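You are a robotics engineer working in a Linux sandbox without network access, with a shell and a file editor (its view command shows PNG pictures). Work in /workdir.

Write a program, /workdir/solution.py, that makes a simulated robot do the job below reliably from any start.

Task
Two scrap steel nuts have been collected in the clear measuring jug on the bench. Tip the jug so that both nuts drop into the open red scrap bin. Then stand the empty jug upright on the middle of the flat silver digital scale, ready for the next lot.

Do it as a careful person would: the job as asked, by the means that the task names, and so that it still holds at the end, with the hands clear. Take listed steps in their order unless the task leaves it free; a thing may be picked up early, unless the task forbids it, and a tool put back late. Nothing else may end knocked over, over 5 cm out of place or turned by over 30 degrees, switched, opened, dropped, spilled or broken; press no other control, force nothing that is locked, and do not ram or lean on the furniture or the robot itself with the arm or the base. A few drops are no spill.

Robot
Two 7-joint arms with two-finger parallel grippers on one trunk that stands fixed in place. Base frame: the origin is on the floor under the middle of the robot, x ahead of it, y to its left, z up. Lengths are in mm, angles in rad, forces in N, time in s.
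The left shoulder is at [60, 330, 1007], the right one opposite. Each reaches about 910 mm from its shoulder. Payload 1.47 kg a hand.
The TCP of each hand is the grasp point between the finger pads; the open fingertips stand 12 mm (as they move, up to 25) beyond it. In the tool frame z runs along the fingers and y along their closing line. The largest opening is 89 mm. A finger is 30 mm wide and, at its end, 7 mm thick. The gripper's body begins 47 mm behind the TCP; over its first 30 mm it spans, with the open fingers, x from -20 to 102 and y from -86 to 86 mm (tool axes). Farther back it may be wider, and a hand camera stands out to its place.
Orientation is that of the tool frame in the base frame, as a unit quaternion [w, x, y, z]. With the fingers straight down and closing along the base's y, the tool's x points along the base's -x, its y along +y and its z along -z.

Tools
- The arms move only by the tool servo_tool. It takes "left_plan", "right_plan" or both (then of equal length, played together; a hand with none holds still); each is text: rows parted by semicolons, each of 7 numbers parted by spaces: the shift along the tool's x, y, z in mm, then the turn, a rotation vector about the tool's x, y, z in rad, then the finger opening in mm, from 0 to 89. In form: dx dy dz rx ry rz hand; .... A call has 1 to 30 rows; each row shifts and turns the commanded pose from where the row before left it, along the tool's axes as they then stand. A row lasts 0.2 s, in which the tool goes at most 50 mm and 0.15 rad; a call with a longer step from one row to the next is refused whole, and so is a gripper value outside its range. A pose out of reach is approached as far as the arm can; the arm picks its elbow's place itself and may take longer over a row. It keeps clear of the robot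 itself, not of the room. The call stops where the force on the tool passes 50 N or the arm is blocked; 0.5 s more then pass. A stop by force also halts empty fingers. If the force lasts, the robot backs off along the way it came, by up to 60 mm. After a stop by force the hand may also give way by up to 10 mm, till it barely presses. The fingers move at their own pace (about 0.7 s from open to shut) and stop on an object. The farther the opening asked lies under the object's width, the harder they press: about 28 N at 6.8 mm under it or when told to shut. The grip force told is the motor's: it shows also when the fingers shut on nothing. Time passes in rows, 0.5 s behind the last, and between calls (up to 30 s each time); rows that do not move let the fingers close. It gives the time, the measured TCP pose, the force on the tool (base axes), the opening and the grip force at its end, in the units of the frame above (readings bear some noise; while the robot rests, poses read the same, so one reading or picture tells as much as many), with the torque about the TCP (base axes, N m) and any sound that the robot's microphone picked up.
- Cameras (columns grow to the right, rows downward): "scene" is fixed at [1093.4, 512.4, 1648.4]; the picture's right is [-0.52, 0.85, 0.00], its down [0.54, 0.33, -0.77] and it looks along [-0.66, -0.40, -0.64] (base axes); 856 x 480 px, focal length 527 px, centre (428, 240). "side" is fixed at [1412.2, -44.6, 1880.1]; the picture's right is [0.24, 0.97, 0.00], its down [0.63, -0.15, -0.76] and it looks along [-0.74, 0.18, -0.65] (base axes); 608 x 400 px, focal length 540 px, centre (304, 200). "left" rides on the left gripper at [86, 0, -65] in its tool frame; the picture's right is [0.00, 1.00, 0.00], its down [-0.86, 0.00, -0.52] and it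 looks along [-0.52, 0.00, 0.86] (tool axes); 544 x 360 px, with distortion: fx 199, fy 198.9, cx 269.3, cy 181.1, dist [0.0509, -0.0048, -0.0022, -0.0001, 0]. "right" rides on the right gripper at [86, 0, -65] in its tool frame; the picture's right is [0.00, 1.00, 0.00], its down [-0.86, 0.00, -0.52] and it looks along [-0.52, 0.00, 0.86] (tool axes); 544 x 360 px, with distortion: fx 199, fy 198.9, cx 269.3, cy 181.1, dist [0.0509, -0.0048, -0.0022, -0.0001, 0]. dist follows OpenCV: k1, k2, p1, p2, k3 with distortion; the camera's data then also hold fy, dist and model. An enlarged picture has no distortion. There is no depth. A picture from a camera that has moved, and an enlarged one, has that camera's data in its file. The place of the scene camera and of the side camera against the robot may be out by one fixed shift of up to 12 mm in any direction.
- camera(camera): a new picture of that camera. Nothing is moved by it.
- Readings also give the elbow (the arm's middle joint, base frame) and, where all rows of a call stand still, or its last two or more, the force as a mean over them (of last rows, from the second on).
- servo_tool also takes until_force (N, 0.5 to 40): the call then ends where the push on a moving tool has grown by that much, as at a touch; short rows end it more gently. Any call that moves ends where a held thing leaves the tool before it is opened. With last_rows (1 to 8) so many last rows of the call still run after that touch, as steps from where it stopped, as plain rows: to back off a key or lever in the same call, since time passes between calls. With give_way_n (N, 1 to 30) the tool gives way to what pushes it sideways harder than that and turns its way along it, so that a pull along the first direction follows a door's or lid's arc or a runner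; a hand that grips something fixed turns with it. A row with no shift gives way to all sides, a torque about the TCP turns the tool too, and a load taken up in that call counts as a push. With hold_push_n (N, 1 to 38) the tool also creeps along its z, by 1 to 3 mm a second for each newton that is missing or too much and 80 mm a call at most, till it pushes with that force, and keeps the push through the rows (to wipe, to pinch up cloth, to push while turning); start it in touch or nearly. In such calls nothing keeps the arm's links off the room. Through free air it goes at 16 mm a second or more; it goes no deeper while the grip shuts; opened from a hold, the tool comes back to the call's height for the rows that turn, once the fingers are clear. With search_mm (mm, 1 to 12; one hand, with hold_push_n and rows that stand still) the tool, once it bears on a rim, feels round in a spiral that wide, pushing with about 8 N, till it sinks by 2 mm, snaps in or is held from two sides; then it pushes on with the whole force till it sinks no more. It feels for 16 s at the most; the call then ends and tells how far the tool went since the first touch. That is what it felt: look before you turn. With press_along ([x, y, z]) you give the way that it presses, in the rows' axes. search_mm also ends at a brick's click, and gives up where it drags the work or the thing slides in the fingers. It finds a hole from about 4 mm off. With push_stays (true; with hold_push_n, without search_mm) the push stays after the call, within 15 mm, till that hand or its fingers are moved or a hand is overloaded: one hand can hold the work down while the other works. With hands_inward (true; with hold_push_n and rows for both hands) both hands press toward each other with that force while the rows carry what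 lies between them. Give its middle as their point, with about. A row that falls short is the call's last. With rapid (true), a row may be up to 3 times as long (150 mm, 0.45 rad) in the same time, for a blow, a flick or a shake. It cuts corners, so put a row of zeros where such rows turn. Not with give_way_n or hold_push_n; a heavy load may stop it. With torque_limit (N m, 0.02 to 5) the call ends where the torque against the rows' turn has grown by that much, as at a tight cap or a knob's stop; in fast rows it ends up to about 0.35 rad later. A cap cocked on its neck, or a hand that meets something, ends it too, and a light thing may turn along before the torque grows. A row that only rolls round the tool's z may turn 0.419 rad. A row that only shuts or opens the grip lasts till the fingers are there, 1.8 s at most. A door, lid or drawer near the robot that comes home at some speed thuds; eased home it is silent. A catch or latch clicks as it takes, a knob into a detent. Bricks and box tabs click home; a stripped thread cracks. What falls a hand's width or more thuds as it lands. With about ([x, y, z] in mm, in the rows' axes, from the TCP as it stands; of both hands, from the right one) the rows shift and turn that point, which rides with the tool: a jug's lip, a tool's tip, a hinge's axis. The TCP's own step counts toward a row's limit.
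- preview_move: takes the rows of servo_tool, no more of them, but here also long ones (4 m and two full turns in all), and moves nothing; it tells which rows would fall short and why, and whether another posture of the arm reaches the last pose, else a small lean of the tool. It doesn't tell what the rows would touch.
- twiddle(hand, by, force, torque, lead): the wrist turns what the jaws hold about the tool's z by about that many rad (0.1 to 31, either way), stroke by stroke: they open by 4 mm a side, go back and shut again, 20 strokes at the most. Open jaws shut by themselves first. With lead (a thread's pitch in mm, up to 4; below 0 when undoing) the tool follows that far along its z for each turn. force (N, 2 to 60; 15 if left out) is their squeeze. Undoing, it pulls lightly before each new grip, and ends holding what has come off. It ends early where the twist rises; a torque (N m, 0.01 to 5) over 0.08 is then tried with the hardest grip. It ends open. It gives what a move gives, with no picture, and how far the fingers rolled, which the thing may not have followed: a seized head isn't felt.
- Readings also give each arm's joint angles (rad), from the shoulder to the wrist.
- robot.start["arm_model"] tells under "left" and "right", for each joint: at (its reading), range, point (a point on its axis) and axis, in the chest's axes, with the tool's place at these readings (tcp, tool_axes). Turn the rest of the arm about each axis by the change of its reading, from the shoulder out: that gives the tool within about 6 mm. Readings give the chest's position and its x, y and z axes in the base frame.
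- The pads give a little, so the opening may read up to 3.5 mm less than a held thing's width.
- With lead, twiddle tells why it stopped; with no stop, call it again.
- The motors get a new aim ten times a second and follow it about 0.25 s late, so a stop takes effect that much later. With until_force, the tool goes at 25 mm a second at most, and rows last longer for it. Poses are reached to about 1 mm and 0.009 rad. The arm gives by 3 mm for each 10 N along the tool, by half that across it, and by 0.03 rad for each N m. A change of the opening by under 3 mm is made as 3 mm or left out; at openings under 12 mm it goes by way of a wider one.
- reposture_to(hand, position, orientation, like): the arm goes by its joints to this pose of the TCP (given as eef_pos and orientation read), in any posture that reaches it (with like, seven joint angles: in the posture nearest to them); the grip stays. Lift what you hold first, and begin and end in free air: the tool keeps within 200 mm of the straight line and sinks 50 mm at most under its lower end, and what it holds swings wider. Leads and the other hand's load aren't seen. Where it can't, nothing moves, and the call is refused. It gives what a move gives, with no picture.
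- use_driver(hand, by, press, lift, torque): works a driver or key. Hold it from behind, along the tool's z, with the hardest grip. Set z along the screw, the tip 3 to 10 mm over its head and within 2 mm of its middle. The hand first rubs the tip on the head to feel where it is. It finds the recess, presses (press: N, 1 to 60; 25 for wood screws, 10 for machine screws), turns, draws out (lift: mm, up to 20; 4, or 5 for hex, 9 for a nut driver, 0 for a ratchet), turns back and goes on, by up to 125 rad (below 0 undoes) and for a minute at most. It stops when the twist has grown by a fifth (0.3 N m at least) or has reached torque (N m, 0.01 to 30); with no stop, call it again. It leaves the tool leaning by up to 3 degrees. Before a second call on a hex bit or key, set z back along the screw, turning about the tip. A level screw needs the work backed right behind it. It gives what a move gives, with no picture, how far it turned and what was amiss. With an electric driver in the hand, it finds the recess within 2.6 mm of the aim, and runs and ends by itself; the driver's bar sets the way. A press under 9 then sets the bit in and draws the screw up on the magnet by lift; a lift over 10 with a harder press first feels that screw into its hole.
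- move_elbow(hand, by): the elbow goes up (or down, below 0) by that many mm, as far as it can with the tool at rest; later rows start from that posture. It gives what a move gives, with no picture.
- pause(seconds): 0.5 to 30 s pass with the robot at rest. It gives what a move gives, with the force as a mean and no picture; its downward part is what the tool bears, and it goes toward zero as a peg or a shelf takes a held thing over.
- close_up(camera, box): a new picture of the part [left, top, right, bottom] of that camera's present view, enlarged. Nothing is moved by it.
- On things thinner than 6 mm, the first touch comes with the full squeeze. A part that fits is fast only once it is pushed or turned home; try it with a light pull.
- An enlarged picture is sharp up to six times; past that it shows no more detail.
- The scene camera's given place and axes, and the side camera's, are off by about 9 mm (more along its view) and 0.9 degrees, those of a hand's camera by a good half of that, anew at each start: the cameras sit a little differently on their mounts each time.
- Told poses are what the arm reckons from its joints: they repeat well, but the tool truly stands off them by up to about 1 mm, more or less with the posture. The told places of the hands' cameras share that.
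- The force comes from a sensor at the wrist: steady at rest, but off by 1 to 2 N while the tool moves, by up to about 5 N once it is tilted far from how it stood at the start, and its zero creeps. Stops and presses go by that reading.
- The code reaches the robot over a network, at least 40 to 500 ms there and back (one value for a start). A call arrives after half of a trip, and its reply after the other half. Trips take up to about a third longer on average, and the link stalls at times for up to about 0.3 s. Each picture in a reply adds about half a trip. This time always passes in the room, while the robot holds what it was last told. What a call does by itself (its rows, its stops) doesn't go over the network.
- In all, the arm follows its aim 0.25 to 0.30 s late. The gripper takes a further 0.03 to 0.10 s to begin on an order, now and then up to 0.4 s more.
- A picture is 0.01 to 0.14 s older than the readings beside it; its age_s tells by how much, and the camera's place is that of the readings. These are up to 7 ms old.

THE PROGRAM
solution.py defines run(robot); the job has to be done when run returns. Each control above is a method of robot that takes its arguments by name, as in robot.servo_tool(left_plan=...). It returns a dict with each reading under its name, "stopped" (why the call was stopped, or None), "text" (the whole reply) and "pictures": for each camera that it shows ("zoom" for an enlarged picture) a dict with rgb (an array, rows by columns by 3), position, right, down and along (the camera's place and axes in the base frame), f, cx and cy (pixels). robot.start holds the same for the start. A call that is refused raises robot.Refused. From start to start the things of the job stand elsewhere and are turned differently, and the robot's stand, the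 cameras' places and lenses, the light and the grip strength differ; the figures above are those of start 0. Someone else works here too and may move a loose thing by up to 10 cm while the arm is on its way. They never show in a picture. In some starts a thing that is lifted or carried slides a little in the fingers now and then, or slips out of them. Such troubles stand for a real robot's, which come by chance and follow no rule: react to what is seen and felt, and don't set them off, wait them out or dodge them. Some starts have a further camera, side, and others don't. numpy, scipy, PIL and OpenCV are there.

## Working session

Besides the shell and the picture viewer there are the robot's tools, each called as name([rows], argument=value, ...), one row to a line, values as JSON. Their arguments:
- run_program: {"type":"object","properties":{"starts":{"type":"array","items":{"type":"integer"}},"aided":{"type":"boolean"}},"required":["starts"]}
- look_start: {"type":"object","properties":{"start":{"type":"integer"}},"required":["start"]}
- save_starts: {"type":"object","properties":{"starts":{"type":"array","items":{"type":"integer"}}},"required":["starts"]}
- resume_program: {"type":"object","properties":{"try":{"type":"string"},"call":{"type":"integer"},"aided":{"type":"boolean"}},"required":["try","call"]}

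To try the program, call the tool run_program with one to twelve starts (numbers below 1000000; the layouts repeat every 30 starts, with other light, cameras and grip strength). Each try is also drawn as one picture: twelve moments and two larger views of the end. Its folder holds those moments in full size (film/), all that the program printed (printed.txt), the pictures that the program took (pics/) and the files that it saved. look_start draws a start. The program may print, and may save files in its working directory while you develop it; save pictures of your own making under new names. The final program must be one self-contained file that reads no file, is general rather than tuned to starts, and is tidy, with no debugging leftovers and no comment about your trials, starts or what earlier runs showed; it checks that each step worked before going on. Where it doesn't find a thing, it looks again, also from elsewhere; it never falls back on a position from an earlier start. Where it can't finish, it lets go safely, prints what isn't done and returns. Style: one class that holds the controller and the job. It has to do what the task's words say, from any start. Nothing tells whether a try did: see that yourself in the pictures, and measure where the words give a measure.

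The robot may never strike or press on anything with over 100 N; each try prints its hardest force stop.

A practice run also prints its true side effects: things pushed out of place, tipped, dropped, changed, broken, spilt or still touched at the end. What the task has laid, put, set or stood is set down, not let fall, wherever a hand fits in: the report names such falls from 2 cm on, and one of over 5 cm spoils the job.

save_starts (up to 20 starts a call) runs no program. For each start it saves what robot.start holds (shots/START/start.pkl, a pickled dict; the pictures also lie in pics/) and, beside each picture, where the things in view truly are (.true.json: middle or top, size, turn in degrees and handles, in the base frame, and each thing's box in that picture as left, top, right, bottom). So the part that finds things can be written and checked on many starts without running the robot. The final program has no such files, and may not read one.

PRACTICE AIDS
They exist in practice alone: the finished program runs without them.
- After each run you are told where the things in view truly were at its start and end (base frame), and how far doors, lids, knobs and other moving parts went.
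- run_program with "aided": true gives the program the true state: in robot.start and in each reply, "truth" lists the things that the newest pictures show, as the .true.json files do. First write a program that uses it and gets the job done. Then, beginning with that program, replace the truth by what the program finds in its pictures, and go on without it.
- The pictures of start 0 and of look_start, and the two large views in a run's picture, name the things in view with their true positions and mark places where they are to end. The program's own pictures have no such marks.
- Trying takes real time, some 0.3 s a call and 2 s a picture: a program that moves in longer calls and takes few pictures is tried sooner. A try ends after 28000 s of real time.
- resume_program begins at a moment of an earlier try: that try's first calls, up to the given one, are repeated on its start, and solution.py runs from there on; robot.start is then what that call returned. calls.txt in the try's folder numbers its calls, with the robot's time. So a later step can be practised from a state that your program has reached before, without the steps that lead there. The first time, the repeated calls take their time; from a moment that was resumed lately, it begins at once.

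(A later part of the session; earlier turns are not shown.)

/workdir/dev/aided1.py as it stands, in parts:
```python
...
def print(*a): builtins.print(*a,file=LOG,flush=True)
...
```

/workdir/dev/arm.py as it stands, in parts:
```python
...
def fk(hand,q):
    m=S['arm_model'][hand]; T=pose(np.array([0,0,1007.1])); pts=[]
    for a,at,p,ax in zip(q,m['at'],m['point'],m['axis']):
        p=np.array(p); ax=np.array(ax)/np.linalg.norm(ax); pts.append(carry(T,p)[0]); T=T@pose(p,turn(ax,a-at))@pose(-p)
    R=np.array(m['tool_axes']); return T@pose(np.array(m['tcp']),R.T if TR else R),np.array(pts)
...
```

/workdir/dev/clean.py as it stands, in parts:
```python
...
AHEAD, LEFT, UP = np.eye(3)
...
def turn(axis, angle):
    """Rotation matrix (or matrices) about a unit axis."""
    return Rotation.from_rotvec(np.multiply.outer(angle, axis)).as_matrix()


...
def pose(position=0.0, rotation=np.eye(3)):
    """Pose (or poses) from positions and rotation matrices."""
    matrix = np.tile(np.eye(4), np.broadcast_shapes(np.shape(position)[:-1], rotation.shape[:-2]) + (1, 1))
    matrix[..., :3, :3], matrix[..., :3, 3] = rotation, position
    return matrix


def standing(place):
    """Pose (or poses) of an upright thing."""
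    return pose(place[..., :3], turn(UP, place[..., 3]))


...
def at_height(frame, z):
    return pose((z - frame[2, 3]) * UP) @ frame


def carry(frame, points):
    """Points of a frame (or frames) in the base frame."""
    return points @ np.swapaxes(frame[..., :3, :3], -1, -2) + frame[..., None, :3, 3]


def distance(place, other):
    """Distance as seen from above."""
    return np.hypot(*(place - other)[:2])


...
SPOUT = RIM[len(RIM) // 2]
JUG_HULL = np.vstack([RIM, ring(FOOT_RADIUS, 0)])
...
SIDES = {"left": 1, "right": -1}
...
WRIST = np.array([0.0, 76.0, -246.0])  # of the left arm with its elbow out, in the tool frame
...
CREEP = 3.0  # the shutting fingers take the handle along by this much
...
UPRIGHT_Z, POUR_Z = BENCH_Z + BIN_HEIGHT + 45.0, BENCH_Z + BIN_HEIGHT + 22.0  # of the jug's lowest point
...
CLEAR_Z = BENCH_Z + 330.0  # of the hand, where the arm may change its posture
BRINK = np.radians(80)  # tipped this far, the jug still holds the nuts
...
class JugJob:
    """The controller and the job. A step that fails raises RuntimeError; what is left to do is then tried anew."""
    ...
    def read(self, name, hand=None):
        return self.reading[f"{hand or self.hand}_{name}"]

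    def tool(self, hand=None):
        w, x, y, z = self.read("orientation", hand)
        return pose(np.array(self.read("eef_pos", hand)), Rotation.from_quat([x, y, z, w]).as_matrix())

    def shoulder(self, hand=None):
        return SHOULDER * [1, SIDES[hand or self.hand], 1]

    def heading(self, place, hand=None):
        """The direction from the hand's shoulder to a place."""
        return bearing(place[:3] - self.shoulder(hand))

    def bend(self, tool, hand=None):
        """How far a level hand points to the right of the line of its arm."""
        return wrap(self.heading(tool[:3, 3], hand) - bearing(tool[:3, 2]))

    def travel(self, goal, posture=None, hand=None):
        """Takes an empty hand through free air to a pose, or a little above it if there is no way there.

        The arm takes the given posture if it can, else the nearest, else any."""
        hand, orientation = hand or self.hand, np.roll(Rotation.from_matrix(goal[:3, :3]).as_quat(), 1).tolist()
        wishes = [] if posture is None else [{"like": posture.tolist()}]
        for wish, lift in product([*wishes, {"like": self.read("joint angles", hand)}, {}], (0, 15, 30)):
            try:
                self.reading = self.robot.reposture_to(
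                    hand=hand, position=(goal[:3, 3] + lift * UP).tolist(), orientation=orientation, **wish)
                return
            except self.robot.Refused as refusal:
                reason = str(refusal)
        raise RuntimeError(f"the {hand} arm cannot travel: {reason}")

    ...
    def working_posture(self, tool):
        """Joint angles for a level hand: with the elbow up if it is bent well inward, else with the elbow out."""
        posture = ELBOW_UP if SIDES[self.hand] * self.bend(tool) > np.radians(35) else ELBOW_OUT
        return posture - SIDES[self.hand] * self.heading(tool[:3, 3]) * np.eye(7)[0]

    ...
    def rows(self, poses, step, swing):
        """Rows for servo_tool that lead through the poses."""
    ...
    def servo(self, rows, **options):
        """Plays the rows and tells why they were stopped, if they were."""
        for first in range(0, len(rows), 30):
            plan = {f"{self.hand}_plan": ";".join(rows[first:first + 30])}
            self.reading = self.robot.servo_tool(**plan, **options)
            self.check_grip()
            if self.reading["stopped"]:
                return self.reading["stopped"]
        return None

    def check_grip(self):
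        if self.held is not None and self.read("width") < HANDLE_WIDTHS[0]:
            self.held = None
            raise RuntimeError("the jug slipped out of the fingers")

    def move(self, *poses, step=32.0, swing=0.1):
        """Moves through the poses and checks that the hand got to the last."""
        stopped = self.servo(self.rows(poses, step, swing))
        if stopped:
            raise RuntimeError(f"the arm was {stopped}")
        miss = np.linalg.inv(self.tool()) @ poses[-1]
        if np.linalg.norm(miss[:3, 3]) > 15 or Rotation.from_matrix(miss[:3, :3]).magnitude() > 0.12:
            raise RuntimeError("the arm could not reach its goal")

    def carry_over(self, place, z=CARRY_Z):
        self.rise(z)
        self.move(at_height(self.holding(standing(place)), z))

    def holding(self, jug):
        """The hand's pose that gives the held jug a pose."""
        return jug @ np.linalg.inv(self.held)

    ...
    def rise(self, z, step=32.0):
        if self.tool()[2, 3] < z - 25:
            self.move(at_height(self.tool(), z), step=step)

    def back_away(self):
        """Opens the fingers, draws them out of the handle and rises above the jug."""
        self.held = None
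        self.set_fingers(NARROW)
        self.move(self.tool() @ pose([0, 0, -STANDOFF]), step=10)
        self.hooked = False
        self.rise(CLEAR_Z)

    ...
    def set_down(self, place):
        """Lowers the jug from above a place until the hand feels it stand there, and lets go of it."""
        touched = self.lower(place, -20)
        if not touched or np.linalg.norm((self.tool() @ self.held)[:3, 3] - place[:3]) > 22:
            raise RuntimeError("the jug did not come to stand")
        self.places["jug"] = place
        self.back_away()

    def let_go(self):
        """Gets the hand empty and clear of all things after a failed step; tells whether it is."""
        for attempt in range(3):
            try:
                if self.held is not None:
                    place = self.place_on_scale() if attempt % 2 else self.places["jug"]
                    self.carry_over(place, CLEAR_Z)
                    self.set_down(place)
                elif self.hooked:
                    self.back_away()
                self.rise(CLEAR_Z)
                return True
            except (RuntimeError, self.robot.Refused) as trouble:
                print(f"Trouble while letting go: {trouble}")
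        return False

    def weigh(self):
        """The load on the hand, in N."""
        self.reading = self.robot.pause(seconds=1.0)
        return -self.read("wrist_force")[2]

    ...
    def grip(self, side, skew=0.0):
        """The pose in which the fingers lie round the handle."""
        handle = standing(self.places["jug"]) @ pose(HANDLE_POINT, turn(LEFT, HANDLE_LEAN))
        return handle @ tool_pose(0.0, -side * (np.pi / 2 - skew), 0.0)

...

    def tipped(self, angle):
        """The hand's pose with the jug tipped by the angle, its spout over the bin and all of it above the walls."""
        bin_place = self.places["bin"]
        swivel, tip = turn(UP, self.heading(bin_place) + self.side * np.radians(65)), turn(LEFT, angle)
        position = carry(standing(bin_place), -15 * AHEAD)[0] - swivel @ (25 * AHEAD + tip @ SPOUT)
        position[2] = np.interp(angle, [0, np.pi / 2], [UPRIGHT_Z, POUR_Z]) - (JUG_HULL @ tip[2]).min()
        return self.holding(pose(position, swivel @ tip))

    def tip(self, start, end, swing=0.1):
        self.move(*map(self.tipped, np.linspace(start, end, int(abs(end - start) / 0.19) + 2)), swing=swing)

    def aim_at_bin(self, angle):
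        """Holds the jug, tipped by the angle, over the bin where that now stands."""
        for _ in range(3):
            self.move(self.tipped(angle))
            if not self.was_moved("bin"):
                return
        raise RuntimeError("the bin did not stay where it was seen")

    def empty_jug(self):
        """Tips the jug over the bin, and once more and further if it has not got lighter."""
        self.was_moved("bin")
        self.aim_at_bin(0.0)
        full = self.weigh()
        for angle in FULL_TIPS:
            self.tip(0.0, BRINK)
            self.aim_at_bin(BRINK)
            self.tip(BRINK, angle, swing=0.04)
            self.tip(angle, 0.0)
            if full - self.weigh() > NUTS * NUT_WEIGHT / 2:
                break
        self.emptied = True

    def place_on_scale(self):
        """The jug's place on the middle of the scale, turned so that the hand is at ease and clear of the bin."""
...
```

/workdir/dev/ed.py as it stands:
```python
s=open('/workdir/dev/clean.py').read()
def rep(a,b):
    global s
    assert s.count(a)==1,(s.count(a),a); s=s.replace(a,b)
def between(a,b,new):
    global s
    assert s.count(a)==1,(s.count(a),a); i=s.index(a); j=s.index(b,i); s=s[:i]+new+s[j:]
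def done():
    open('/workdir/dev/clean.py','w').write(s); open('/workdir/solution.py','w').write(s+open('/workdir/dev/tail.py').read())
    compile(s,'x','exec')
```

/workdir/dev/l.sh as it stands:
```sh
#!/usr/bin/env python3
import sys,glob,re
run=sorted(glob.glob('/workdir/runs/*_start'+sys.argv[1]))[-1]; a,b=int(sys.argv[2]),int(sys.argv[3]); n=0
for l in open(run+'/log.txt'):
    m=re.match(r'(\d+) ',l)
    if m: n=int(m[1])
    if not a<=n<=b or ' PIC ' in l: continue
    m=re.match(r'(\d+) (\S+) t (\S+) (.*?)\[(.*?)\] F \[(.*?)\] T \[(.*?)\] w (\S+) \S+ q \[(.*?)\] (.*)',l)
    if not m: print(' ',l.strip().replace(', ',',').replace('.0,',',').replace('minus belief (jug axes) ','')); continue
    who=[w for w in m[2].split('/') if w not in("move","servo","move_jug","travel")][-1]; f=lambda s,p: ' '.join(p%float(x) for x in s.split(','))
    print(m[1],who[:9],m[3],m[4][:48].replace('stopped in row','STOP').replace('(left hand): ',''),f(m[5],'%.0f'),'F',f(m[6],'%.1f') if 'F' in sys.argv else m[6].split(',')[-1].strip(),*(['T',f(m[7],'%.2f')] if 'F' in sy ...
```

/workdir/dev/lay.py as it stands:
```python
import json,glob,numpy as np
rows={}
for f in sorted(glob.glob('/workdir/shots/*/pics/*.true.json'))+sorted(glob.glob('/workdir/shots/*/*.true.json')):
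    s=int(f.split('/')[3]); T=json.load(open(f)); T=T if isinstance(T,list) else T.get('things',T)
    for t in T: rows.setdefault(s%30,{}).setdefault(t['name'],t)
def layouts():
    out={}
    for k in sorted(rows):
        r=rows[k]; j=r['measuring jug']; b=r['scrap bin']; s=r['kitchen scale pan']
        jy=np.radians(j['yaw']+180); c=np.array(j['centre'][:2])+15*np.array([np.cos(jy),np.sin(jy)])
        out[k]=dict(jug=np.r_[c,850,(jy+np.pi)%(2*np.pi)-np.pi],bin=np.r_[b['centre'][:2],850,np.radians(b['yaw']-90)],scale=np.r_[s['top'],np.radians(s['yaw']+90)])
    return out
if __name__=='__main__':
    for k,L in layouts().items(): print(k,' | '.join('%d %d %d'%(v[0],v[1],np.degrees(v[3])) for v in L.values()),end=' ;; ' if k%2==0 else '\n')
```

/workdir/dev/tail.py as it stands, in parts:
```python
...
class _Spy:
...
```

run_program(starts=[156])

```text
start 156: the program ran to its end; ended at 104 s after 58 calls; force stops 0; side effects: none; picture: runs/030_start156/film.png
truly, at the start (base frame, mm): measuring jug middle [487.0, 129.0, 922.0], turned -135.0 degrees; scrap bin middle [704.0, 99.0, 912.0], turned -49.0 degrees; M16 nut middle [483.0, 125.0, 860.0], turned -45.0 degrees; M16 nut middle [511.0, 154.0, 860.0], turned -45.0 degrees; kitchen scale pan top [793.0, -145.0, 868.0], turned -45.0 degrees
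truly, at the end (base frame, mm): measuring jug middle [780.0, -139.0, 940.0], turned 153.0 degrees; scrap bin middle [705.0, 99.0, 912.0], turned -49.0 degrees; M16 nut middle [759.0, 156.0, 860.0], turned 75.0 degrees; M16 nut middle [651.0, 103.0, 860.0], turned -45.0 degrees; kitchen scale pan top [793.0, -145.0, 868.0], turned -45.0 degrees; kitchen scale middle [780.0, -157.0, 859.0], turned -45.0 degrees; small bronze bush middle [928.0, -51.0, 871.0], turned -45.0 degrees; small bronze bush middle [964.0, -16.0, 871.0], turned -25.0 degrees
truly, parts that move: kitchen scale tare button slides from 0 (shut) to 2 (open) mm: -0 at the start, -0 to -0 on the way, -0 at the end; left bench drawer slides from 0 (shut) to 400 (open) mm: 0 at the start, 0 to 0 on the way, 0 at the end
Both nuts lie in the bin.
The jug stands on the scale.
```

```bash
cd /workdir; dev/l.sh 156 14 60; cp solution.py /tmp/sol_dev.py
cat > solution.py <<'E'
def run(robot):
    s=robot.start
    print({k:v for k,v in s.items() if k not in('pictures','arm_model','text')})
    print(s['text'])
E
```

```text
  = follow jug [501.2,141.5,848.5] 46 sc 0.90
15 approach_ 25.7   473 7 1180 F -1.5 w 88.9 q -0.3 0.4 0.7 1.7 1.3 1.7 -2.0 e-350,1263 
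16 approach_ 27.2   472 9 1055 F -1.6 w 33.5 q -0.3 0.5 0.6 1.8 1.2 1.6 -2.2 e-356,1235 
  = follow jug [494.8,144.7,852.0] 45 sc 0.60
  = camera_shift [-2.1,-1.9,-4.9] mis 1.4
18 approach_ 29.6   468 6 946 F -1.5 w 33.5 q -0.2 0.7 0.6 1.8 1.1 1.6 -2.4 e-358,1194 
  = follow jug [495.2,136.4,850.0] 51 sc 0.59
  = camera_shift [-2.2,-0.7,-5.0] mis 2.7
20 take_jug 32.6   433 61 946 F -1.8 w 33.5 q -0.2 0.7 0.6 1.9 1.2 1.4 -2.5 e-340,1204 
21 set_finge 33.8   433 61 946 F -1.5 w 18.7 q -0.2 0.7 0.6 1.9 1.2 1.4 -2.5 e-340,1206 
22 take_jug 35.5   430 68 946 F -1.5 w 18.7 q -0.1 0.9 0.6 1.6 0.9 1.6 -2.3 e-318,1163 
23 set_finge 36.6   430 69 946 F -1.4 w 9.6 q -0.1 0.9 0.6 1.6 0.9 1.6 -2.3 e-318,1163 
24 rise 40.0   430 68 1118 F -3.6 w 9.6 q -0.2 0.6 0.7 1.5 1.1 1.7 -2.0 e-329,1223 
25 swing_elb 41.8   430 68 1118 F -3.4 w 9.6 q -0.5 1.3 1.6 1.6 0.3 1.3 -1.6 e-426,1090 
  = follow bin [701.1,99.4,850.0] -139 sc 0.26
  = follow bin [697.1,100.4,850.0] -138 sc 0.22
28 aim_at_bi 47.4   555 203 1116 F -3.6 w 9.6 q -0.1 1.4 1.7 1.9 0.3 -0.7 -1.7 e-314,1079 
  = follow bin [698.1,100.4,850.0] -139 sc 0.22
  = follow bin [696.1,99.4,850.0] -138 sc 0.18
31 weigh 51.0   555 204 1116 F -3.7 w 9.6 q -0.1 1.3 1.7 1.9 0.3 -0.7 -1.7 e-314,1081 
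32 tip 55.1   632 156 1160 F -3.3 w 9.6 q -0.1 1.6 2.1 1.5 0.9 -0.7 -1.2 e-308,1039 
33 aim_at_bi 56.1   634 156 1159 F -3.5 w 9.6 q -0.1 1.6 2.1 1.5 0.9 -0.7 -1.2 e-309,1038 
  = follow bin [700.1,100.4,850.0] -138 sc 0.33
  = follow bin [697.1,100.4,850.0] -138 sc 0.23
36 tip 62.8   731 94 1164 F -2.8 w 9.6 q 0.1 1.4 2.4 0.6 1.7 -0.7 -1.7 e-258,1091 thud, thud
37 tip 68.9   556 202 1116 F -3.1 w 9.6 q -0.1 1.4 1.8 1.8 0.4 -0.8 -1.9 e-311,1058 
38 weigh 70.6   556 202 1116 F -3.0 w 9.6 q -0.1 1.4 1.8 1.8 0.4 -0.8 -1.9 e-311,1060 
  = follow bin [698.1,100.4,850.0] -138 sc 0.23
  = follow bin [697.1,99.4,850.0] -138 sc 0.18
41 carry_ove 75.3   706 -106 1117 F -2.1 w 9.6 q -0.9 1.2 1.6 1.8 0.6 0.2 -1.8 e-519,1119 
  = follow scale [789.6,-137.8,868.0] 46 sc 0.72
  = follow scale [785.6,-137.8,868.0] 47 sc 0.53
44 lower 83.2   706 -105 989 F -2.7 w 9.6 q -0.9 1.4 1.5 1.9 0.6 0.2 -2.1 e-531,1046 
  = follow scale [791.6,-139.8,868.0] 46 sc 0.37
  = follow scale [786.6,-136.8,868.0] 44 sc 0.27
47 lower 86.9 STOP 8 (right hand): the force on the  705 -106 964 F -1.7 w 9.6 q -0.9 1.5 1.5 1.9 0.6 0.2 -2.1 e-533,1024 
48 set_finge 88.0   706 -106 964 F -1.5 w 18.7 q -0.9 1.5 1.5 1.9 0.6 0.2 -2.1 e-533,1024 
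49 back_away 90.3   672 -173 964 F -1.5 w 18.7 q -1.2 1.5 1.5 2.0 0.5 0.3 -2.1 e-576,1035 
50 rise 92.5   674 -174 1180 F -1.5 w 18.7 q -1.2 1.1 1.7 1.9 0.6 0.4 -1.7 e-546,1158 
51 overlook 95.0   652 -180 1187 F -0.7 w 18.7 q -1.1 -0.2 1.2 1.8 0.4 0.6 -0.2 e-266,1296 
52 set_finge 96.6   652 -180 1188 F -0.1 w 88.9 q -1.1 -0.2 1.2 1.8 0.4 0.6 -0.2 e-266,1296 
  = follow scale [792.6,-143.8,868.0] 46 sc 0.79
  = follow scale [793.6,-144.8,868.0] 45 sc 0.80
  = follow jug [799.1,-145,860.0] -27 sc 0.49
  = follow jug [790.1,-148,873.5] -27 sc 0.62
56 overlook 101.8   671 69 1171 F -0.2 w 88.9 q -1.7 -0.7 1.8 1.3 1.1 0.9 -0.5 e-136,1216 
  = follow bin [705.1,97.4,850.0] -138 sc 0.29
  = follow bin [706.1,98.4,850.0] -139 sc 0.27
  = count_nuts 2
  END {'jug': [792.66,-147.46,868,-0.48],'bin': [706.12,98.38,850,3.87],'scale': [793.64,-144.78,868,0.78]} shift [-2.2,-0.7,-5.0]
```

resume_program(try="029_start156", call=37)

```text
start 156: the program ran to its end; ended at 64 s after 0 calls; force stops 0; side effects: jug tipped; jug is still touched; picture: runs/031_start156/film.png
truly, at the start (base frame, mm): measuring jug middle [487.0, 129.0, 922.0], turned -135.0 degrees; scrap bin middle [704.0, 99.0, 912.0], turned -49.0 degrees; M16 nut middle [483.0, 125.0, 860.0], turned -45.0 degrees; M16 nut middle [511.0, 154.0, 860.0], turned -45.0 degrees; kitchen scale pan top [793.0, -145.0, 868.0], turned -45.0 degrees
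truly, at the end (base frame, mm): measuring jug middle [682.0, 131.0, 1103.0], turned -30.0 degrees; scrap bin middle [704.0, 99.0, 912.0], turned -49.0 degrees; M16 nut middle [724.0, 151.0, 860.0], turned -119.0 degrees; M16 nut middle [651.0, 12.0, 860.0], turned -72.0 degrees; kitchen scale pan top [793.0, -145.0, 868.0], turned -45.0 degrees; small bronze bush middle [928.0, -51.0, 871.0], turned -45.0 degrees; small bronze bush middle [964.0, -16.0, 871.0], turned -25.0 degrees; kitchen scale middle [780.0, -157.0, 859.0], turned -45.0 degrees; blue bush tray middle [974.0, -62.0, 865.0], turned -45.0 degrees; large bronze bush middle [982.0, -104.0, 871.0], turned -5.0 degrees; large bronze bush middle [1017.0, -69.0, 871.0], turned 15.0 degrees
truly, parts that move: kitchen scale tare button slides from 0 (shut) to 2 (open) mm: -0 at the start, -0 to -0 on the way, -0 at the end; left bench drawer slides from 0 (shut) to 400 (open) mm: 0 at the start, 0 to 0 on the way, 0 at the end
{'stopped': None, 'clock': 63.9, 'left_eef_pos': [320.0, 420.0, 1330.5], 'left_orientation': [0.151, 0.823, -0.253, 0.485], 'left_wrist_force': [0.5, -0.2, 0.0], 'left_torque': [0.04, 0.03, -0.01], 'left_width': 88.9, 'left_grip_force': 0.1, 'left_joint angles': [-0.387, -0.836, -0.361, 2.025, 0.737, 1.534, -1.159], 'left_elbow': [-118.0, 278.1, 1239.8], 'right_eef_pos': [730.6, 94.9, 1162.0], 'right_orientation': [0.708, -0.616, 0.345, -0.031], 'right_wrist_force': [-1.0, 0.3, -2.8], 'right_torque': [0.09, -0.17, -0.16], 'right_width': 9.6, 'right_grip_force': 28.1, 'right_joint angles': [0.119, 1.443, 2.419, 0.613, 1.6, -0.689, -1.689], 'right_elbow': [338.8, -262.0, 1083.0], 'right hand out of reach, approached as far as the arm can': 'row 1 (row 1: the arm is stretched; short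 by 5.0 mm and 0.0 rad)', "right joints allow a turn about the tool's z of": [4.887, -1.396], 'chest position': [-0.2, -0.0, 1007.0], 'chest axes': [[1.0, 0.0, 0.0], [0.0, 1.0, 0.0], [0.0, 0.0, 1.0]]}
clock: 63.9
left_eef_pos: [320.0, 420.0, 1330.5]
left_orientation: [0.151, 0.823, -0.253, 0.485]
left_wrist_force: [0.5, -0.2, 0.0]
left_torque: [0.04, 0.03, -0.01]
left_width: 88.9
left_grip_force: 0.1
left_joint angles: [-0.387, -0.836, -0.361, 2.025, 0.737, 1.534, -1.159]
left_elbow: [-118.0, 278.1, 1239.8]
right_eef_pos: [730.6, 94.9, 1162.0]
right_orientation: [0.708, -0.616, 0.345, -0.031]
right_wrist_force: [-1.0, 0.3, -2.8]
right_torque: [0.09, -0.17, -0.16]
right_width: 9.6
right_grip_force: 28.1
right_joint angles: [0.119, 1.443, 2.419, 0.613, 1.6, -0.689, -1.689]
right_elbow: [338.8, -262.0, 1083.0]
right hand out of reach, approached as far as the arm can: row 1 (row 1: the arm is stretched; short by 5.0 mm and 0.0 rad)
right joints allow a turn about the tool's z of: [4.887, -1.396]
chest position: [-0.2, -0.0, 1007.0]
chest axes: [[1.0, 0.0, 0.0], [0.0, 1.0, 0.0], [0.0, 0.0, 1.0]]
```

```bash
cd /workdir; cat > solution.py <<'E'
def run(robot):
    print('\n'.join(l for l in robot.start['text'].split('\n') if l.startswith('right')))
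E
```

```text
(no output)
```

resume_program(try="029_start156", call=36)

```text
start 156: the program ran to its end; ended at 63 s after 0 calls; force stops 0; side effects: jug tipped; jug is still touched; picture: runs/032_start156/film.png
truly, at the start (base frame, mm): measuring jug middle [487.0, 129.0, 922.0], turned -135.0 degrees; scrap bin middle [704.0, 99.0, 912.0], turned -49.0 degrees; M16 nut middle [483.0, 125.0, 860.0], turned -45.0 degrees; M16 nut middle [511.0, 154.0, 860.0], turned -45.0 degrees; kitchen scale pan top [793.0, -145.0, 868.0], turned -45.0 degrees
truly, at the end (base frame, mm): measuring jug middle [682.0, 131.0, 1102.0], turned -30.0 degrees; scrap bin middle [704.0, 99.0, 912.0], turned -49.0 degrees; M16 nut middle [724.0, 151.0, 860.0], turned -119.0 degrees; M16 nut middle [651.0, 12.0, 860.0], turned -72.0 degrees; kitchen scale pan top [793.0, -145.0, 868.0], turned -45.0 degrees; small bronze bush middle [928.0, -51.0, 871.0], turned -45.0 degrees; small bronze bush middle [964.0, -16.0, 871.0], turned -25.0 degrees; kitchen scale middle [780.0, -157.0, 859.0], turned -45.0 degrees; blue bush tray middle [974.0, -62.0, 865.0], turned -45.0 degrees; large bronze bush middle [982.0, -104.0, 871.0], turned -5.0 degrees; large bronze bush middle [1017.0, -69.0, 871.0], turned 15.0 degrees
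truly, parts that move: kitchen scale tare button slides from 0 (shut) to 2 (open) mm: -0 at the start, -0 to -0 on the way, -0 at the end; left bench drawer slides from 0 (shut) to 400 (open) mm: 0 at the start, 0 to 0 on the way, 0 at the end
right_eef_pos: [730.8, 94.9, 1161.9]
right_orientation: [0.708, -0.615, 0.347, -0.031]
right_wrist_force: [-0.8, 0.1, -2.9]
right_torque: [0.11, -0.18, -0.13]
right_width: 9.6
right_grip_force: 28.1
right_joint angles: [0.119, 1.443, 2.421, 0.613, 1.599, -0.689, -1.689]
right_elbow: [338.8, -262.0, 1083.0]
right joints allow a turn about the tool's z of: [0.0, 0.0]
```

resume_program(try="029_start156", call=38)

```text
start 156: the program ran to its end; ended at 67 s after 0 calls; force stops 0; side effects: jug tipped; jug is still touched; picture: runs/033_start156/film.png
truly, at the start (base frame, mm): measuring jug middle [487.0, 129.0, 922.0], turned -135.0 degrees; scrap bin middle [704.0, 99.0, 912.0], turned -49.0 degrees; M16 nut middle [483.0, 125.0, 860.0], turned -45.0 degrees; M16 nut middle [511.0, 154.0, 860.0], turned -45.0 degrees; kitchen scale pan top [793.0, -145.0, 868.0], turned -45.0 degrees
truly, at the end (base frame, mm): measuring jug middle [610.0, 117.0, 1094.0], turned -134.0 degrees; scrap bin middle [704.0, 99.0, 912.0], turned -49.0 degrees; M16 nut middle [724.0, 151.0, 860.0], turned -119.0 degrees; M16 nut middle [651.0, 12.0, 860.0], turned -72.0 degrees; kitchen scale pan top [793.0, -145.0, 868.0], turned -45.0 degrees; kitchen scale middle [780.0, -157.0, 859.0], turned -45.0 degrees
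right_eef_pos: [606.6, 80.9, 1170.2]
right_orientation: [0.815, -0.551, -0.088, -0.159]
right_wrist_force: [-1.4, 0.6, -3.5]
right_torque: [0.22, 0.09, -0.2]
right_width: 9.6
right_grip_force: 28.1
right_joint angles: [0.239, 1.789, 3.058, 0.766, 1.85, -1.093, -3.061]
right_elbow: [347.8, -255.0, 995.0]
right hand out of reach, approached as far as the arm can: row 11 (row 11: joint 3, 7 at its end (1 is at the shoulder); short by 9.0 mm and 0.087 rad)
right joints allow a turn about the tool's z of: [6.283, 0.0]
```

resume_program(try="029_start156", call=39)

```text
start 156: the program ran to its end; ended at 68 s after 0 calls; force stops 0; side effects: jug tipped; jug is still touched; picture: runs/034_start156/film.png
truly, at the start (base frame, mm): measuring jug middle [487.0, 129.0, 922.0], turned -135.0 degrees; scrap bin middle [704.0, 99.0, 912.0], turned -49.0 degrees; M16 nut middle [483.0, 125.0, 860.0], turned -45.0 degrees; M16 nut middle [511.0, 154.0, 860.0], turned -45.0 degrees; kitchen scale pan top [793.0, -145.0, 868.0], turned -45.0 degrees
truly, at the end (base frame, mm): measuring jug middle [622.0, 101.0, 1094.0], turned -146.0 degrees; scrap bin middle [704.0, 99.0, 912.0], turned -49.0 degrees; M16 nut middle [724.0, 151.0, 860.0], turned -119.0 degrees; M16 nut middle [651.0, 12.0, 860.0], turned -72.0 degrees; kitchen scale pan top [793.0, -145.0, 868.0], turned -45.0 degrees; kitchen scale middle [780.0, -157.0, 859.0], turned -45.0 degrees
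right_eef_pos: [611.4, 68.0, 1171.6]
right_orientation: [0.794, -0.564, -0.109, -0.198]
right_wrist_force: [-1.2, 0.4, -3.1]
right_torque: [0.17, 0.08, -0.17]
right_width: 9.6
right_grip_force: 28.1
right_joint angles: [0.195, 1.799, 3.026, 0.84, 1.815, -1.091, -3.061]
right_elbow: [349.8, -266.0, 991.0]
right hand out of reach, approached as far as the arm can: row 2 (row 2: joint 3, 7 at its end (1 is at the shoulder); short by 15.0 mm and 0.105 rad)
right joints allow a turn about the tool's z of: [6.283, 0.0]
```

```bash
cd /workdir/dev; cat > e30.py <<'E'
from arm import *
from lay import layouts
LAY=layouts()
class R: start=S
q=np.array([0.119, 1.443, 2.421, 0.613, 1.599, -0.689, -1.689])
T,p=fk('right',q); print(T[:3,3].round(),p.round()); 
print('wrist in tool',carry(np.linalg.inv(T),p[4:]).round())
print([np.linalg.norm(p[i]-p[1]).round() for i in range(7)])
for q4 in (0,.3,.6,.9,1.2): 
    q[3]=q4; T,p=fk('right',q); print(q4,[np.linalg.norm(p[i]-p[1]).round() for i in (4,5,6)])
for k,P in LAY.items():
    j=JugJob(R); j.places=dict(P); j.hand,j.side=min(((h,s) for h in SIDES for s in (1,-1)),key=j.awkwardness)
    G=j.grip(j.side); j.held=np.linalg.inv(G)@standing(P['jug'])
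    out=[]
    for a in (0,80,120,135):
        t=j.tipped(np.radians(a)); w=carry(t,WRIST*[1,SIDES[j.hand],1])[0]
        out.append('%d'%np.linalg.norm(w-j.shoulder()))
    print(k,j.hand,j.side,'bin d %.0f'%distance(P['bin'][:3],j.shoulder()),out)
E
python3 e30.py
```

```text
[ 731.   95. 1163.] [[  60. -330. 1007.]
 [  60. -330. 1007.]
 [ 349. -296. 1044.]
 [ 339. -262. 1084.]
 [ 636. -138. 1225.]
 [ 636. -138. 1225.]
 [ 652.  -33. 1162.]]
wrist in tool [[   9.  -75. -247.]
 [   9.  -75. -247.]
 [   0.    0. -150.]]
[np.float64(0.0), np.float64(0.0), np.float64(293.0), np.float64(298.0), np.float64(645.0), np.float64(645.0), np.float64(680.0)]
0 [np.float64(636.0), np.float64(636.0), np.float64(673.0)]
0.3 [np.float64(648.0), np.float64(648.0), np.float64(684.0)]
0.6 [np.float64(646.0), np.float64(646.0), np.float64(681.0)]
0.9 [np.float64(629.0), np.float64(629.0), np.float64(662.0)]
1.2 [np.float64(598.0), np.float64(598.0), np.float64(630.0)]
0 left 1 bin d 690 ['406', '488', '572', '600']
1 left 1 bin d 647 ['345', '425', '507', '534']
2 left 1 bin d 723 ['435', '516', '601', '629']
3 left 1 bin d 623 ['348', '430', '514', '542']
4 left 1 bin d 654 ['374', '456', '540', '568']
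5 left 1 bin d 746 ['432', '511', '594', '621']
6 right -1 bin d 774 ['485', '563', '646', '673']
7 left 1 bin d 609 ['336', '418', '502', '529']
8 left 1 bin d 652 ['369', '453', '539', '567']
9 left 1 bin d 624 ['324', '405', '489', '516']
10 left 1 bin d 669 ['388', '469', '553', '580']
11 left 1 bin d 649 ['345', '426', '509', '537']
12 left 1 bin d 699 ['414', '495', '580', '608']
13 left 1 bin d 574 ['286', '366', '447', '474']
14 left 1 bin d 702 ['397', '475', '556', '582']
15 left 1 bin d 696 ['412', '493', '577', '604']
16 left 1 bin d 802 ['512', '590', '672', '700']
17 left 1 bin d 704 ['419', '500', '584', '611']
18 left 1 bin d 715 ['429', '509', '594', '622']
19 left 1 bin d 708 ['400', '478', '561', '588']
20 left 1 bin d 725 ['436', '518', '603', '631']
21 left 1 bin d 666 ['387', '467', '550', '578']
22 left 1 bin d 650 ['346', '427', '510', '538']
23 left 1 bin d 710 ['426', '506', '589', '617']
24 left 1 bin d 665 ['365', '443', '524', '551']
25 left 1 bin d 608 ['311', '392', '475', '502']
26 left 1 bin d 751 ['441', '518', '599', '626']
27 left 1 bin d 672 ['366', '446', '529', '556']
28 left 1 bin d 559 ['272', '354', '436', '463']
29 left 1 bin d 735 ['426', '503', '585', '612']
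```

```bash
cd /workdir; ls -d runs/*_start{16,46,76,106,136,166} 2>/dev/null; dev/l.sh 136 20 45; python3 dev/lay.py
```

```text
runs/006_start16
runs/010_start106
runs/012_start106
runs/013_start106
runs/023_start136
20 take_jug 33.1   604 243 947 F -0.2 w 34.0 q -0.9 0.6 0.7 2.0 1.3 1.3 -2.5 e469,1222 
21 set_finge 34.4   604 243 947 F -0.3 w 18.8 q -0.9 0.6 0.7 2.0 1.3 1.3 -2.5 e469,1222 
22 take_jug 36.0   606 236 947 F -1.0 w 18.8 q -0.8 0.8 0.6 1.8 1.1 1.4 -2.4 e478,1186 
23 set_finge 37.1   606 236 947 F -0.6 w 9.6 q -0.8 0.8 0.7 1.8 1.1 1.4 -2.4 e477,1186 
24 rise 40.4   606 236 1117 F -2.8 w 9.6 q -0.9 0.5 0.7 1.7 1.2 1.6 -2.1 e441,1247 
25 swing_elb 42.1   606 236 1116 F -2.7 w 9.6 q -1.3 1.2 1.6 1.8 0.4 1.1 -1.7 e578,1114 
  = follow bin [824.2,63.6,850.0] 156 sc 0.34
  = follow bin [819.2,60.6,850.0] 157 sc 0.23
28 empty_jug 46.7   691 -86 1116 F -1.5 w 9.6 q -0.3 1.4 1.8 1.7 0.4 -0.7 -1.9 e361,1063 
  = follow bin [824.2,59.6,850.0] 154 sc 0.24
  = follow bin [824.2,56.6,850.0] 156 sc 0.21
31 weigh 49.9   691 -86 1116 F -1.9 w 9.6 q -0.3 1.4 1.8 1.7 0.4 -0.7 -1.9 e360,1064 
32 tip 54.4   775 -4 1162 F -1.6 w 9.6 q -0.2 1.5 2.2 1.2 1.1 -0.6 -1.4 e348,1059 
33 tip 58.9   839 59 1161 F -1.2 w 9.6 q -0.3 0.9 1.1 1.1 1.2 0.1 0.0 e355,1166 thud, thud
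34 tip 64.6   691 -87 1117 F -1.6 w 9.6 q -0.3 1.3 1.6 1.7 0.3 -0.6 -1.6 e364,1096 
35 weigh 66.2   692 -87 1117 F -1.3 w 9.6 q -0.3 1.3 1.6 1.7 0.3 -0.6 -1.6 e364,1096 
36 carry_ove 68.1   641 -233 1117 F -1.1 w 9.6 q 0.1 1.3 1.5 1.4 0.3 -0.7 -1.6 e234,1094 
  = follow scale [713.7,-168.3,868.0] -0 sc 0.79
  = follow scale [714.7,-168.3,868.0] -0 sc 0.70
39 set_down 76.2   642 -232 984 F -1.3 w 9.6 q 0.1 1.6 1.5 1.4 -0.1 -0.8 -1.5 e239,1006 
40 set_down 78.2 STOP 7 the force on the t 642 -232 965 F 0.2 w 9.6 q 0.1 1.6 1.5 1.4 -0.1 -0.8 -1.5 e240,988 
41 set_finge 79.3   643 -232 965 F 0.2 w 18.8 q 0.1 1.6 1.5 1.4 -0.1 -0.7 -1.5 e239,989 
42 back_away 81.5   592 -176 965 F 0.1 w 18.8 q -0.1 1.6 1.5 1.8 -0.1 -0.9 -1.5 e303,996 
43 rise 83.6   590 -177 1180 F 0.3 w 18.8 q -0.1 1.1 1.6 1.7 0.5 -0.8 -1.6 e300,1145 
44 overlook 86.1   596 -81 1188 F -0.3 w 18.8 q -1.5 -0.4 1.9 1.6 0.6 0.7 -0.4 e202,1274 
45 set_finge 87.6   596 -81 1188 F -0.3 w 88.4 q -1.5 -0.4 1.9 1.6 0.6 0.7 -0.4 e203,1273 
0 650 411 0 | 735 187 -181 | 658 1 0 ;; 1 700 353 0 | 683 157 3 | 708 -57 0
2 650 205 0 | 724 43 -179 | 658 -205 0 ;; 3 650 421 0 | 680 265 -179 | 658 11 0
4 650 407 0 | 700 197 -180 | 658 -3 0 ;; 5 650 173 0 | 722 -13 -16 | 658 -237 0
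6 497 139 45 | 704 99 -139 | 793 -145 45 ;; 7 650 456 0 | 663 246 -185 | 658 46 0
8 650 378 0 | 695 181 -160 | 658 -32 0 ;; 9 650 288 0 | 636 90 -18 | 658 -122 0
10 650 435 0 | 722 237 -188 | 658 25 0 ;; 11 650 293 0 | 672 115 -13 | 658 -117 0
12 650 193 0 | 674 -4 -193 | 658 -217 0 ;; 13 650 349 0 | 605 149 1 | 658 -61 0
14 700 254 0 | 711 68 14 | 708 -156 0 ;; 15 700 452 0 | 750 242 -180 | 708 42 0
16 700 239 0 | 812 50 -203 | 708 -171 0 ;; 17 742 200 0 | 685 7 -202 | 750 -210 0
18 650 338 0 | 753 155 -179 | 658 -72 0 ;; 19 700 323 0 | 725 86 0 | 708 -87 0
20 650 199 0 | 700 -11 -180 | 658 -211 0 ;; 21 700 422 0 | 722 254 -191 | 708 12 0
22 650 357 0 | 694 188 -7 | 658 -53 0 ;; 23 650 405 0 | 759 205 -190 | 658 -5 0
24 739 250 0 | 675 76 14 | 747 -160 0 ;; 25 650 292 0 | 627 110 -13 | 658 -118 0
26 650 199 0 | 721 -26 6 | 658 -211 0 ;; 27 650 394 0 | 721 209 1 | 658 -16 0
28 650 453 0 | 615 260 -2 | 658 43 0 ;; 29 650 334 0 | 768 133 18 | 658 -76 0
```

```bash
cd /workdir/dev; cat > e31.py <<'E'
from arm import *
from lay import layouts
LAY=layouts()
class R: start=S
def tipped(self, angle, s, back=25):
    bin_place = self.places["bin"]
    swivel, tip = turn(UP, self.heading(bin_place) + self.side * np.radians(s)), turn(LEFT, angle)
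    position = carry(standing(bin_place), -15 * AHEAD)[0] - swivel @ (back * AHEAD + tip @ SPOUT)
    position[2] = np.interp(angle, [0, np.pi / 2], [UPRIGHT_Z, POUR_Z]) - (JUG_HULL @ tip[2]).min()
    return self.holding(pose(position, swivel @ tip))
for k in (6,16,2,28):
    P=LAY[k]
    j=JugJob(R); j.places=dict(P); j.hand,j.side=min(((h,s) for h in SIDES for s in (1,-1)),key=j.awkwardness)
    G=j.grip(j.side); j.held=np.linalg.inv(G)@standing(P['jug'])
    for s in (35,50,65,80,95,110):
        out=[]
        for a in (0,80,110,120,135):
            t=tipped(j,np.radians(a),s); w=carry(t,WRIST*[1,SIDES[j.hand],1])[0]
            out.append('%d'%np.linalg.norm(w-j.shoulder()))
        print(k,j.hand,s,out,'bend %.0f'%np.degrees(j.bend(tipped(j,0,s))))
E
python3 e31.py; grep -h "tip " ../runs/02[3-7]_*/log.txt | grep thud | sed 's/.*w 9/w 9/' | cut -c1-90 | head -40
```

```text
6 right 35 ['444', '610', '725', '760', '807'] bend -45
6 right 50 ['444', '575', '670', '699', '739'] bend -27
6 right 65 ['485', '563', '626', '646', '673'] bend -11
6 right 80 ['557', '577', '598', '606', '616'] bend 4
6 right 95 ['644', '614', '591', '584', '575'] bend 18
6 right 110 ['738', '668', '606', '585', '556'] bend 32
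16 left 35 ['472', '637', '752', '787', '833'] bend 46
16 left 50 ['472', '602', '696', '726', '765'] bend 28
16 left 65 ['512', '590', '652', '672', '700'] bend 12
16 left 80 ['582', '603', '624', '632', '643'] bend -4
16 left 95 ['669', '640', '617', '611', '602'] bend -18
16 left 110 ['763', '694', '632', '612', '583'] bend -32
2 left 35 ['396', '566', '681', '716', '763'] bend 45
2 left 50 ['393', '530', '626', '656', '695'] bend 27
2 left 65 ['435', '516', '581', '601', '629'] bend 11
2 left 80 ['507', '530', '552', '560', '572'] bend -4
2 left 95 ['596', '566', '544', '537', '529'] bend -19
2 left 110 ['689', '620', '558', '538', '508'] bend -32
28 left 35 ['218', '404', '516', '549', '592'] bend 39
28 left 50 ['218', '367', '461', '490', '527'] bend 21
28 left 65 ['272', '354', '416', '436', '463'] bend 4
28 left 80 ['354', '369', '387', '394', '405'] bend -10
28 left 95 ['445', '408', '379', '371', '360'] bend -24
28 left 110 ['536', '463', '396', '373', '339'] bend -36
```

```bash
cd /workdir/dev; cp clean.py clean_029.py; cat > /tmp/p.py <<'E'
exec(open('/workdir/dev/ed.py').read())
between('    def tipped(self, angle):','    def aim_at_bin(self, angle):','''    def tipped(self, angle):
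        """The hand's pose with the jug tipped by the angle, its spout over the bin and all of it above the walls.

        The farther away the bin is, the more the jug is tipped across the arm's line and short of the bin's middle,
        so that the arm need not stretch."""
        bin_place = self.places["bin"]
        heading, far = self.heading(bin_place), distance(bin_place[:3], self.shoulder())
        across, short = np.radians(np.interp(far, [660, 780], [65, 85])), np.interp(far, [780, 820], [0, 35])
        swivel, tip = turn(UP, heading + self.side * across), turn(LEFT, angle)
        target = carry(standing(bin_place), -15 * AHEAD)[0] - short * turn(UP, heading) @ AHEAD
        position = target - swivel @ (25 * AHEAD + tip @ SPOUT)
        position[2] = np.interp(angle, [0, np.pi / 2], [UPRIGHT_Z, POUR_Z]) - (JUG_HULL @ tip[2]).min()
        return self.holding(pose(position, swivel @ tip))

    def tilt(self):
        """How far the held jug is tipped."""
        return np.arccos(np.clip((self.tool() @ self.held)[2, 2], -1, 1))

    def tip(self, angle, **pace):
        """Tips the jug over the bin from its present tilt to the angle."""
        angles = np.linspace(self.tilt(), angle, int(abs(angle - self.tilt()) / 0.19) + 2)
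        self.move(*map(self.tipped, angles[1:]), **pace)

''')
rep('''            self.tip(0.0, BRINK)
            self.aim_at_bin(BRINK)
            self.tip(BRINK, angle, swing=0.04)
            self.tip(angle, 0.0)
''','''            self.tip(BRINK)
            self.aim_at_bin(BRINK)
            self.tip(angle, swing=0.04, must_arrive=False)
            self.tip(0.0)
''')
rep('''            if self.reading["stopped"]:
                return self.reading["stopped"]
        return None
''','''            if self.reading["stopped"] or "out of reach" in self.reading["text"]:
                break
        return self.reading["stopped"]
''')
rep('''        """Plays the rows and tells why they were stopped, if they were."""''','''        """Plays the rows as far as the arm can follow them, and tells what stopped it, if anything did."""''')
between('    def move(self, *poses','    def carry_over(','''    def move(self, *poses, step=32.0, swing=0.1, must_arrive=True):
        """Moves through the poses and checks that the hand met nothing and got to the last."""
        stopped = self.servo(self.rows(poses, step, swing))
        if stopped:
            raise RuntimeError(f"the arm was {stopped}")
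        miss = np.linalg.inv(self.tool()) @ poses[-1]
        arrived = np.linalg.norm(miss[:3, 3]) < 15 and Rotation.from_matrix(miss[:3, :3]).magnitude() < 0.12
        if must_arrive and not arrived:
            raise RuntimeError("the arm could not reach its goal")

''')
between('    def let_go(self):','    def weigh(self):','''    def put_away(self, place, by_joints):
        """Stands the held jug on a place; going by its joints frees an arm that has run into their limits."""
        if by_joints:
            top = at_height(self.holding(standing(place)), CLEAR_Z + 50)
            self.travel(top, self.working_posture(top))
            self.check_grip()
        else:
            if self.tilt() > 0.3:
                self.tip(0.0)
            self.carry_over(place, CLEAR_Z)
        self.set_down(place)

    def let_go(self):
        """Gets the hand empty and clear of all things after a failed step; tells whether it is."""
        for by_joints, on_scale in product((False, True), repeat=2):
            try:
                if self.held is not None:
                    self.put_away(self.place_on_scale() if on_scale else self.places["jug"], by_joints)
                elif self.hooked:
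                    self.back_away()
                self.rise(CLEAR_Z)
                return True
            except (RuntimeError, self.robot.Refused) as trouble:
                print(f"Trouble while letting go: {trouble}")
        return False

''')
rep('"""Takes an empty hand through free air','"""Takes a hand through free air')
done()
E
python3 /tmp/p.py; python3 e30.py | tail -30 | awk '{printf "%s | ", $0; if(NR%2==0) print ""}'
```

```text
0 left 1 bin d 690 ['429', '489', '556', '579'] | 1 left 1 bin d 647 ['345', '425', '507', '534'] | 
2 left 1 bin d 723 ['484', '523', '571', '588'] | 3 left 1 bin d 623 ['348', '430', '514', '542'] | 
4 left 1 bin d 654 ['374', '456', '540', '568'] | 5 left 1 bin d 746 ['502', '524', '554', '566'] | 
6 right -1 bin d 774 ['579', '585', '598', '604'] | 7 left 1 bin d 609 ['336', '418', '502', '529'] | 
8 left 1 bin d 652 ['369', '453', '539', '567'] | 9 left 1 bin d 624 ['324', '405', '489', '516'] | 
10 left 1 bin d 669 ['394', '469', '548', '574'] | 11 left 1 bin d 649 ['345', '426', '509', '537'] | 
12 left 1 bin d 699 ['443', '498', '560', '581'] | 13 left 1 bin d 574 ['286', '366', '447', '474'] | 
14 left 1 bin d 702 ['430', '478', '535', '555'] | 15 left 1 bin d 696 ['439', '495', '558', '580'] | 
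16 left 1 bin d 802 ['592', '595', '605', '609'] | 17 left 1 bin d 704 ['452', '503', '562', '582'] | 
18 left 1 bin d 715 ['470', '515', '567', '585'] | 19 left 1 bin d 708 ['438', '483', '537', '555'] | 
20 left 1 bin d 725 ['486', '525', '571', '588'] | 21 left 1 bin d 666 ['391', '467', '547', '573'] | 
22 left 1 bin d 650 ['346', '427', '510', '538'] | 23 left 1 bin d 710 ['464', '510', '564', '583'] | 
24 left 1 bin d 665 ['369', '443', '521', '547'] | 25 left 1 bin d 608 ['311', '392', '475', '502'] | 
26 left 1 bin d 751 ['516', '533', '559', '569'] | 27 left 1 bin d 672 ['375', '447', '523', '548'] | 
28 left 1 bin d 559 ['272', '354', '436', '463'] | 29 left 1 bin d 735 ['487', '514', '550', '563'] | 
```

```bash
cd /workdir; cat > dev/tail_stuck.py <<'E'

def run(robot):
    spy = _Spy(robot); spy.job = job = JugJob(spy)
    job.hand, job.free_hand, job.side, job.opening, job.hooked = 'right', 'left', -1, 0, True
    job.places = dict(jug=np.array([497,139,850,np.radians(45)]), bin=np.array([704,99,850,np.radians(-139)]), scale=np.array([793,-145,868,np.radians(45)]))
    job.held = pose([0, 0, CREEP]) @ np.linalg.inv(job.grip(job.side)) @ standing(job.places["jug"])
    print('let go:', job.let_go())
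    job.run()
E
cat dev/clean.py dev/tail.py dev/tail_stuck.py > solution.py
```

```text
(no output)
```

resume_program(try="029_start156", call=37)

```text
start 156: the program ran to its end; ended at 203 s after 63 calls; force stops 0; side effects: none; picture: runs/035_start156/film.png
truly, at the start (base frame, mm): measuring jug middle [487.0, 129.0, 922.0], turned -135.0 degrees; scrap bin middle [704.0, 99.0, 912.0], turned -49.0 degrees; M16 nut middle [483.0, 125.0, 860.0], turned -45.0 degrees; M16 nut middle [511.0, 154.0, 860.0], turned -45.0 degrees; kitchen scale pan top [793.0, -145.0, 868.0], turned -45.0 degrees
truly, at the end (base frame, mm): measuring jug middle [781.0, -137.0, 940.0], turned 153.0 degrees; scrap bin middle [704.0, 99.0, 912.0], turned -49.0 degrees; M16 nut middle [724.0, 151.0, 860.0], turned -119.0 degrees; M16 nut middle [651.0, 12.0, 860.0], turned -72.0 degrees; kitchen scale pan top [793.0, -145.0, 868.0], turned -45.0 degrees; kitchen scale middle [780.0, -157.0, 859.0], turned -45.0 degrees; small bronze bush middle [928.0, -51.0, 871.0], turned -45.0 degrees; small bronze bush middle [964.0, -16.0, 871.0], turned -25.0 degrees
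truly, parts that move: left bench drawer slides from 0 (shut) to 400 (open) mm: 0 at the start, 0 to 0 on the way, 0 at the end; kitchen scale tare button slides from 0 (shut) to 2 (open) mm: -0 at the start, -0 to -0 on the way, -0 at the end
let go: True
Both nuts lie in the bin.
The jug stands on the scale.
```

resume_program(try="029_start156", call=40)

```text
start 156: the program ran to its end; ended at 204 s after 63 calls; force stops 0; side effects: none; picture: runs/036_start156/film.png
truly, at the start (base frame, mm): measuring jug middle [487.0, 129.0, 922.0], turned -135.0 degrees; scrap bin middle [704.0, 99.0, 912.0], turned -49.0 degrees; M16 nut middle [483.0, 125.0, 860.0], turned -45.0 degrees; M16 nut middle [511.0, 154.0, 860.0], turned -45.0 degrees; kitchen scale pan top [793.0, -145.0, 868.0], turned -45.0 degrees
truly, at the end (base frame, mm): measuring jug middle [779.0, -138.0, 940.0], turned 153.0 degrees; scrap bin middle [704.0, 99.0, 912.0], turned -49.0 degrees; M16 nut middle [724.0, 151.0, 860.0], turned -119.0 degrees; M16 nut middle [651.0, 12.0, 860.0], turned -72.0 degrees; kitchen scale pan top [793.0, -145.0, 868.0], turned -45.0 degrees; kitchen scale middle [780.0, -157.0, 859.0], turned -45.0 degrees; small bronze bush middle [928.0, -51.0, 871.0], turned -45.0 degrees; small bronze bush middle [964.0, -16.0, 871.0], turned -25.0 degrees
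truly, parts that move: left bench drawer slides from 0 (shut) to 400 (open) mm: 0 at the start, 0 to 0 on the way, 0 at the end; kitchen scale tare button slides from 0 (shut) to 2 (open) mm: -0 at the start, -0 to -0 on the way, -0 at the end
let go: True
Both nuts lie in the bin.
The jug stands on the scale.
```

```bash
cd /workdir; dev/l.sh 156 1 8; cat > dev/tail_stuck.py <<'E'

def run(robot):
    spy = _Spy(robot); spy.job = job = JugJob(spy)
    job.hand, job.free_hand, job.side, job.opening, job.hooked = 'right', 'left', -1, 0, True
    job.places = dict(jug=np.array([497,139,850,np.radians(45)]), bin=np.array([704,99,850,np.radians(-139)]), scale=np.array([793,-145,868,np.radians(45)]))
    job.held = pose([0, 0, CREEP]) @ np.linalg.inv(job.grip(job.side)) @ standing(job.places["jug"])
    job.put_away(job.places['jug'], True)
    print('held', job.held, job.hooked)
E
cat dev/clean.py dev/tail.py dev/tail_stuck.py > solution.py
```

```text
1 tip 74.0   591 254 1117 F -2.8 w 9.6 q 0.4 1.6 1.9 1.3 0.1 -1.0 -2.1 e-177,1031 
2 rise 75.1   592 254 1180 F -2.9 w 9.6 q 0.4 1.4 2.0 1.2 0.3 -1.0 -2.1 e-165,1073 
3 carry_ove 79.4   431 69 1180 F -2.9 w 9.6 q -0.5 0.9 1.4 1.5 0.7 1.4 -1.7 e-398,1175 
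4 lower 86.1   432 71 1048 F -3.0 w 9.6 q -0.5 1.1 1.3 1.6 0.6 1.4 -1.9 e-404,1136 
5 lower 92.0 STOP 26 (right hand): the force on the 432 72 945 F -1.2 w 9.6 q -0.4 1.2 1.1 1.6 0.5 1.3 -2.1 e-399,1091 
6 set_finge 93.1   433 71 945 F -1.3 w 18.7 q -0.4 1.2 1.1 1.6 0.5 1.3 -2.1 e-399,1091 
7 back_away 95.4   485 18 945 F -1.5 w 18.7 q -0.4 1.3 1.1 1.4 0.4 1.5 -2.0 e-405,1075 
8 rise 97.7   486 18 1181 F -1.2 w 18.7 q -0.5 1.0 1.3 1.3 0.6 1.6 -1.7 e-395,1155 
```

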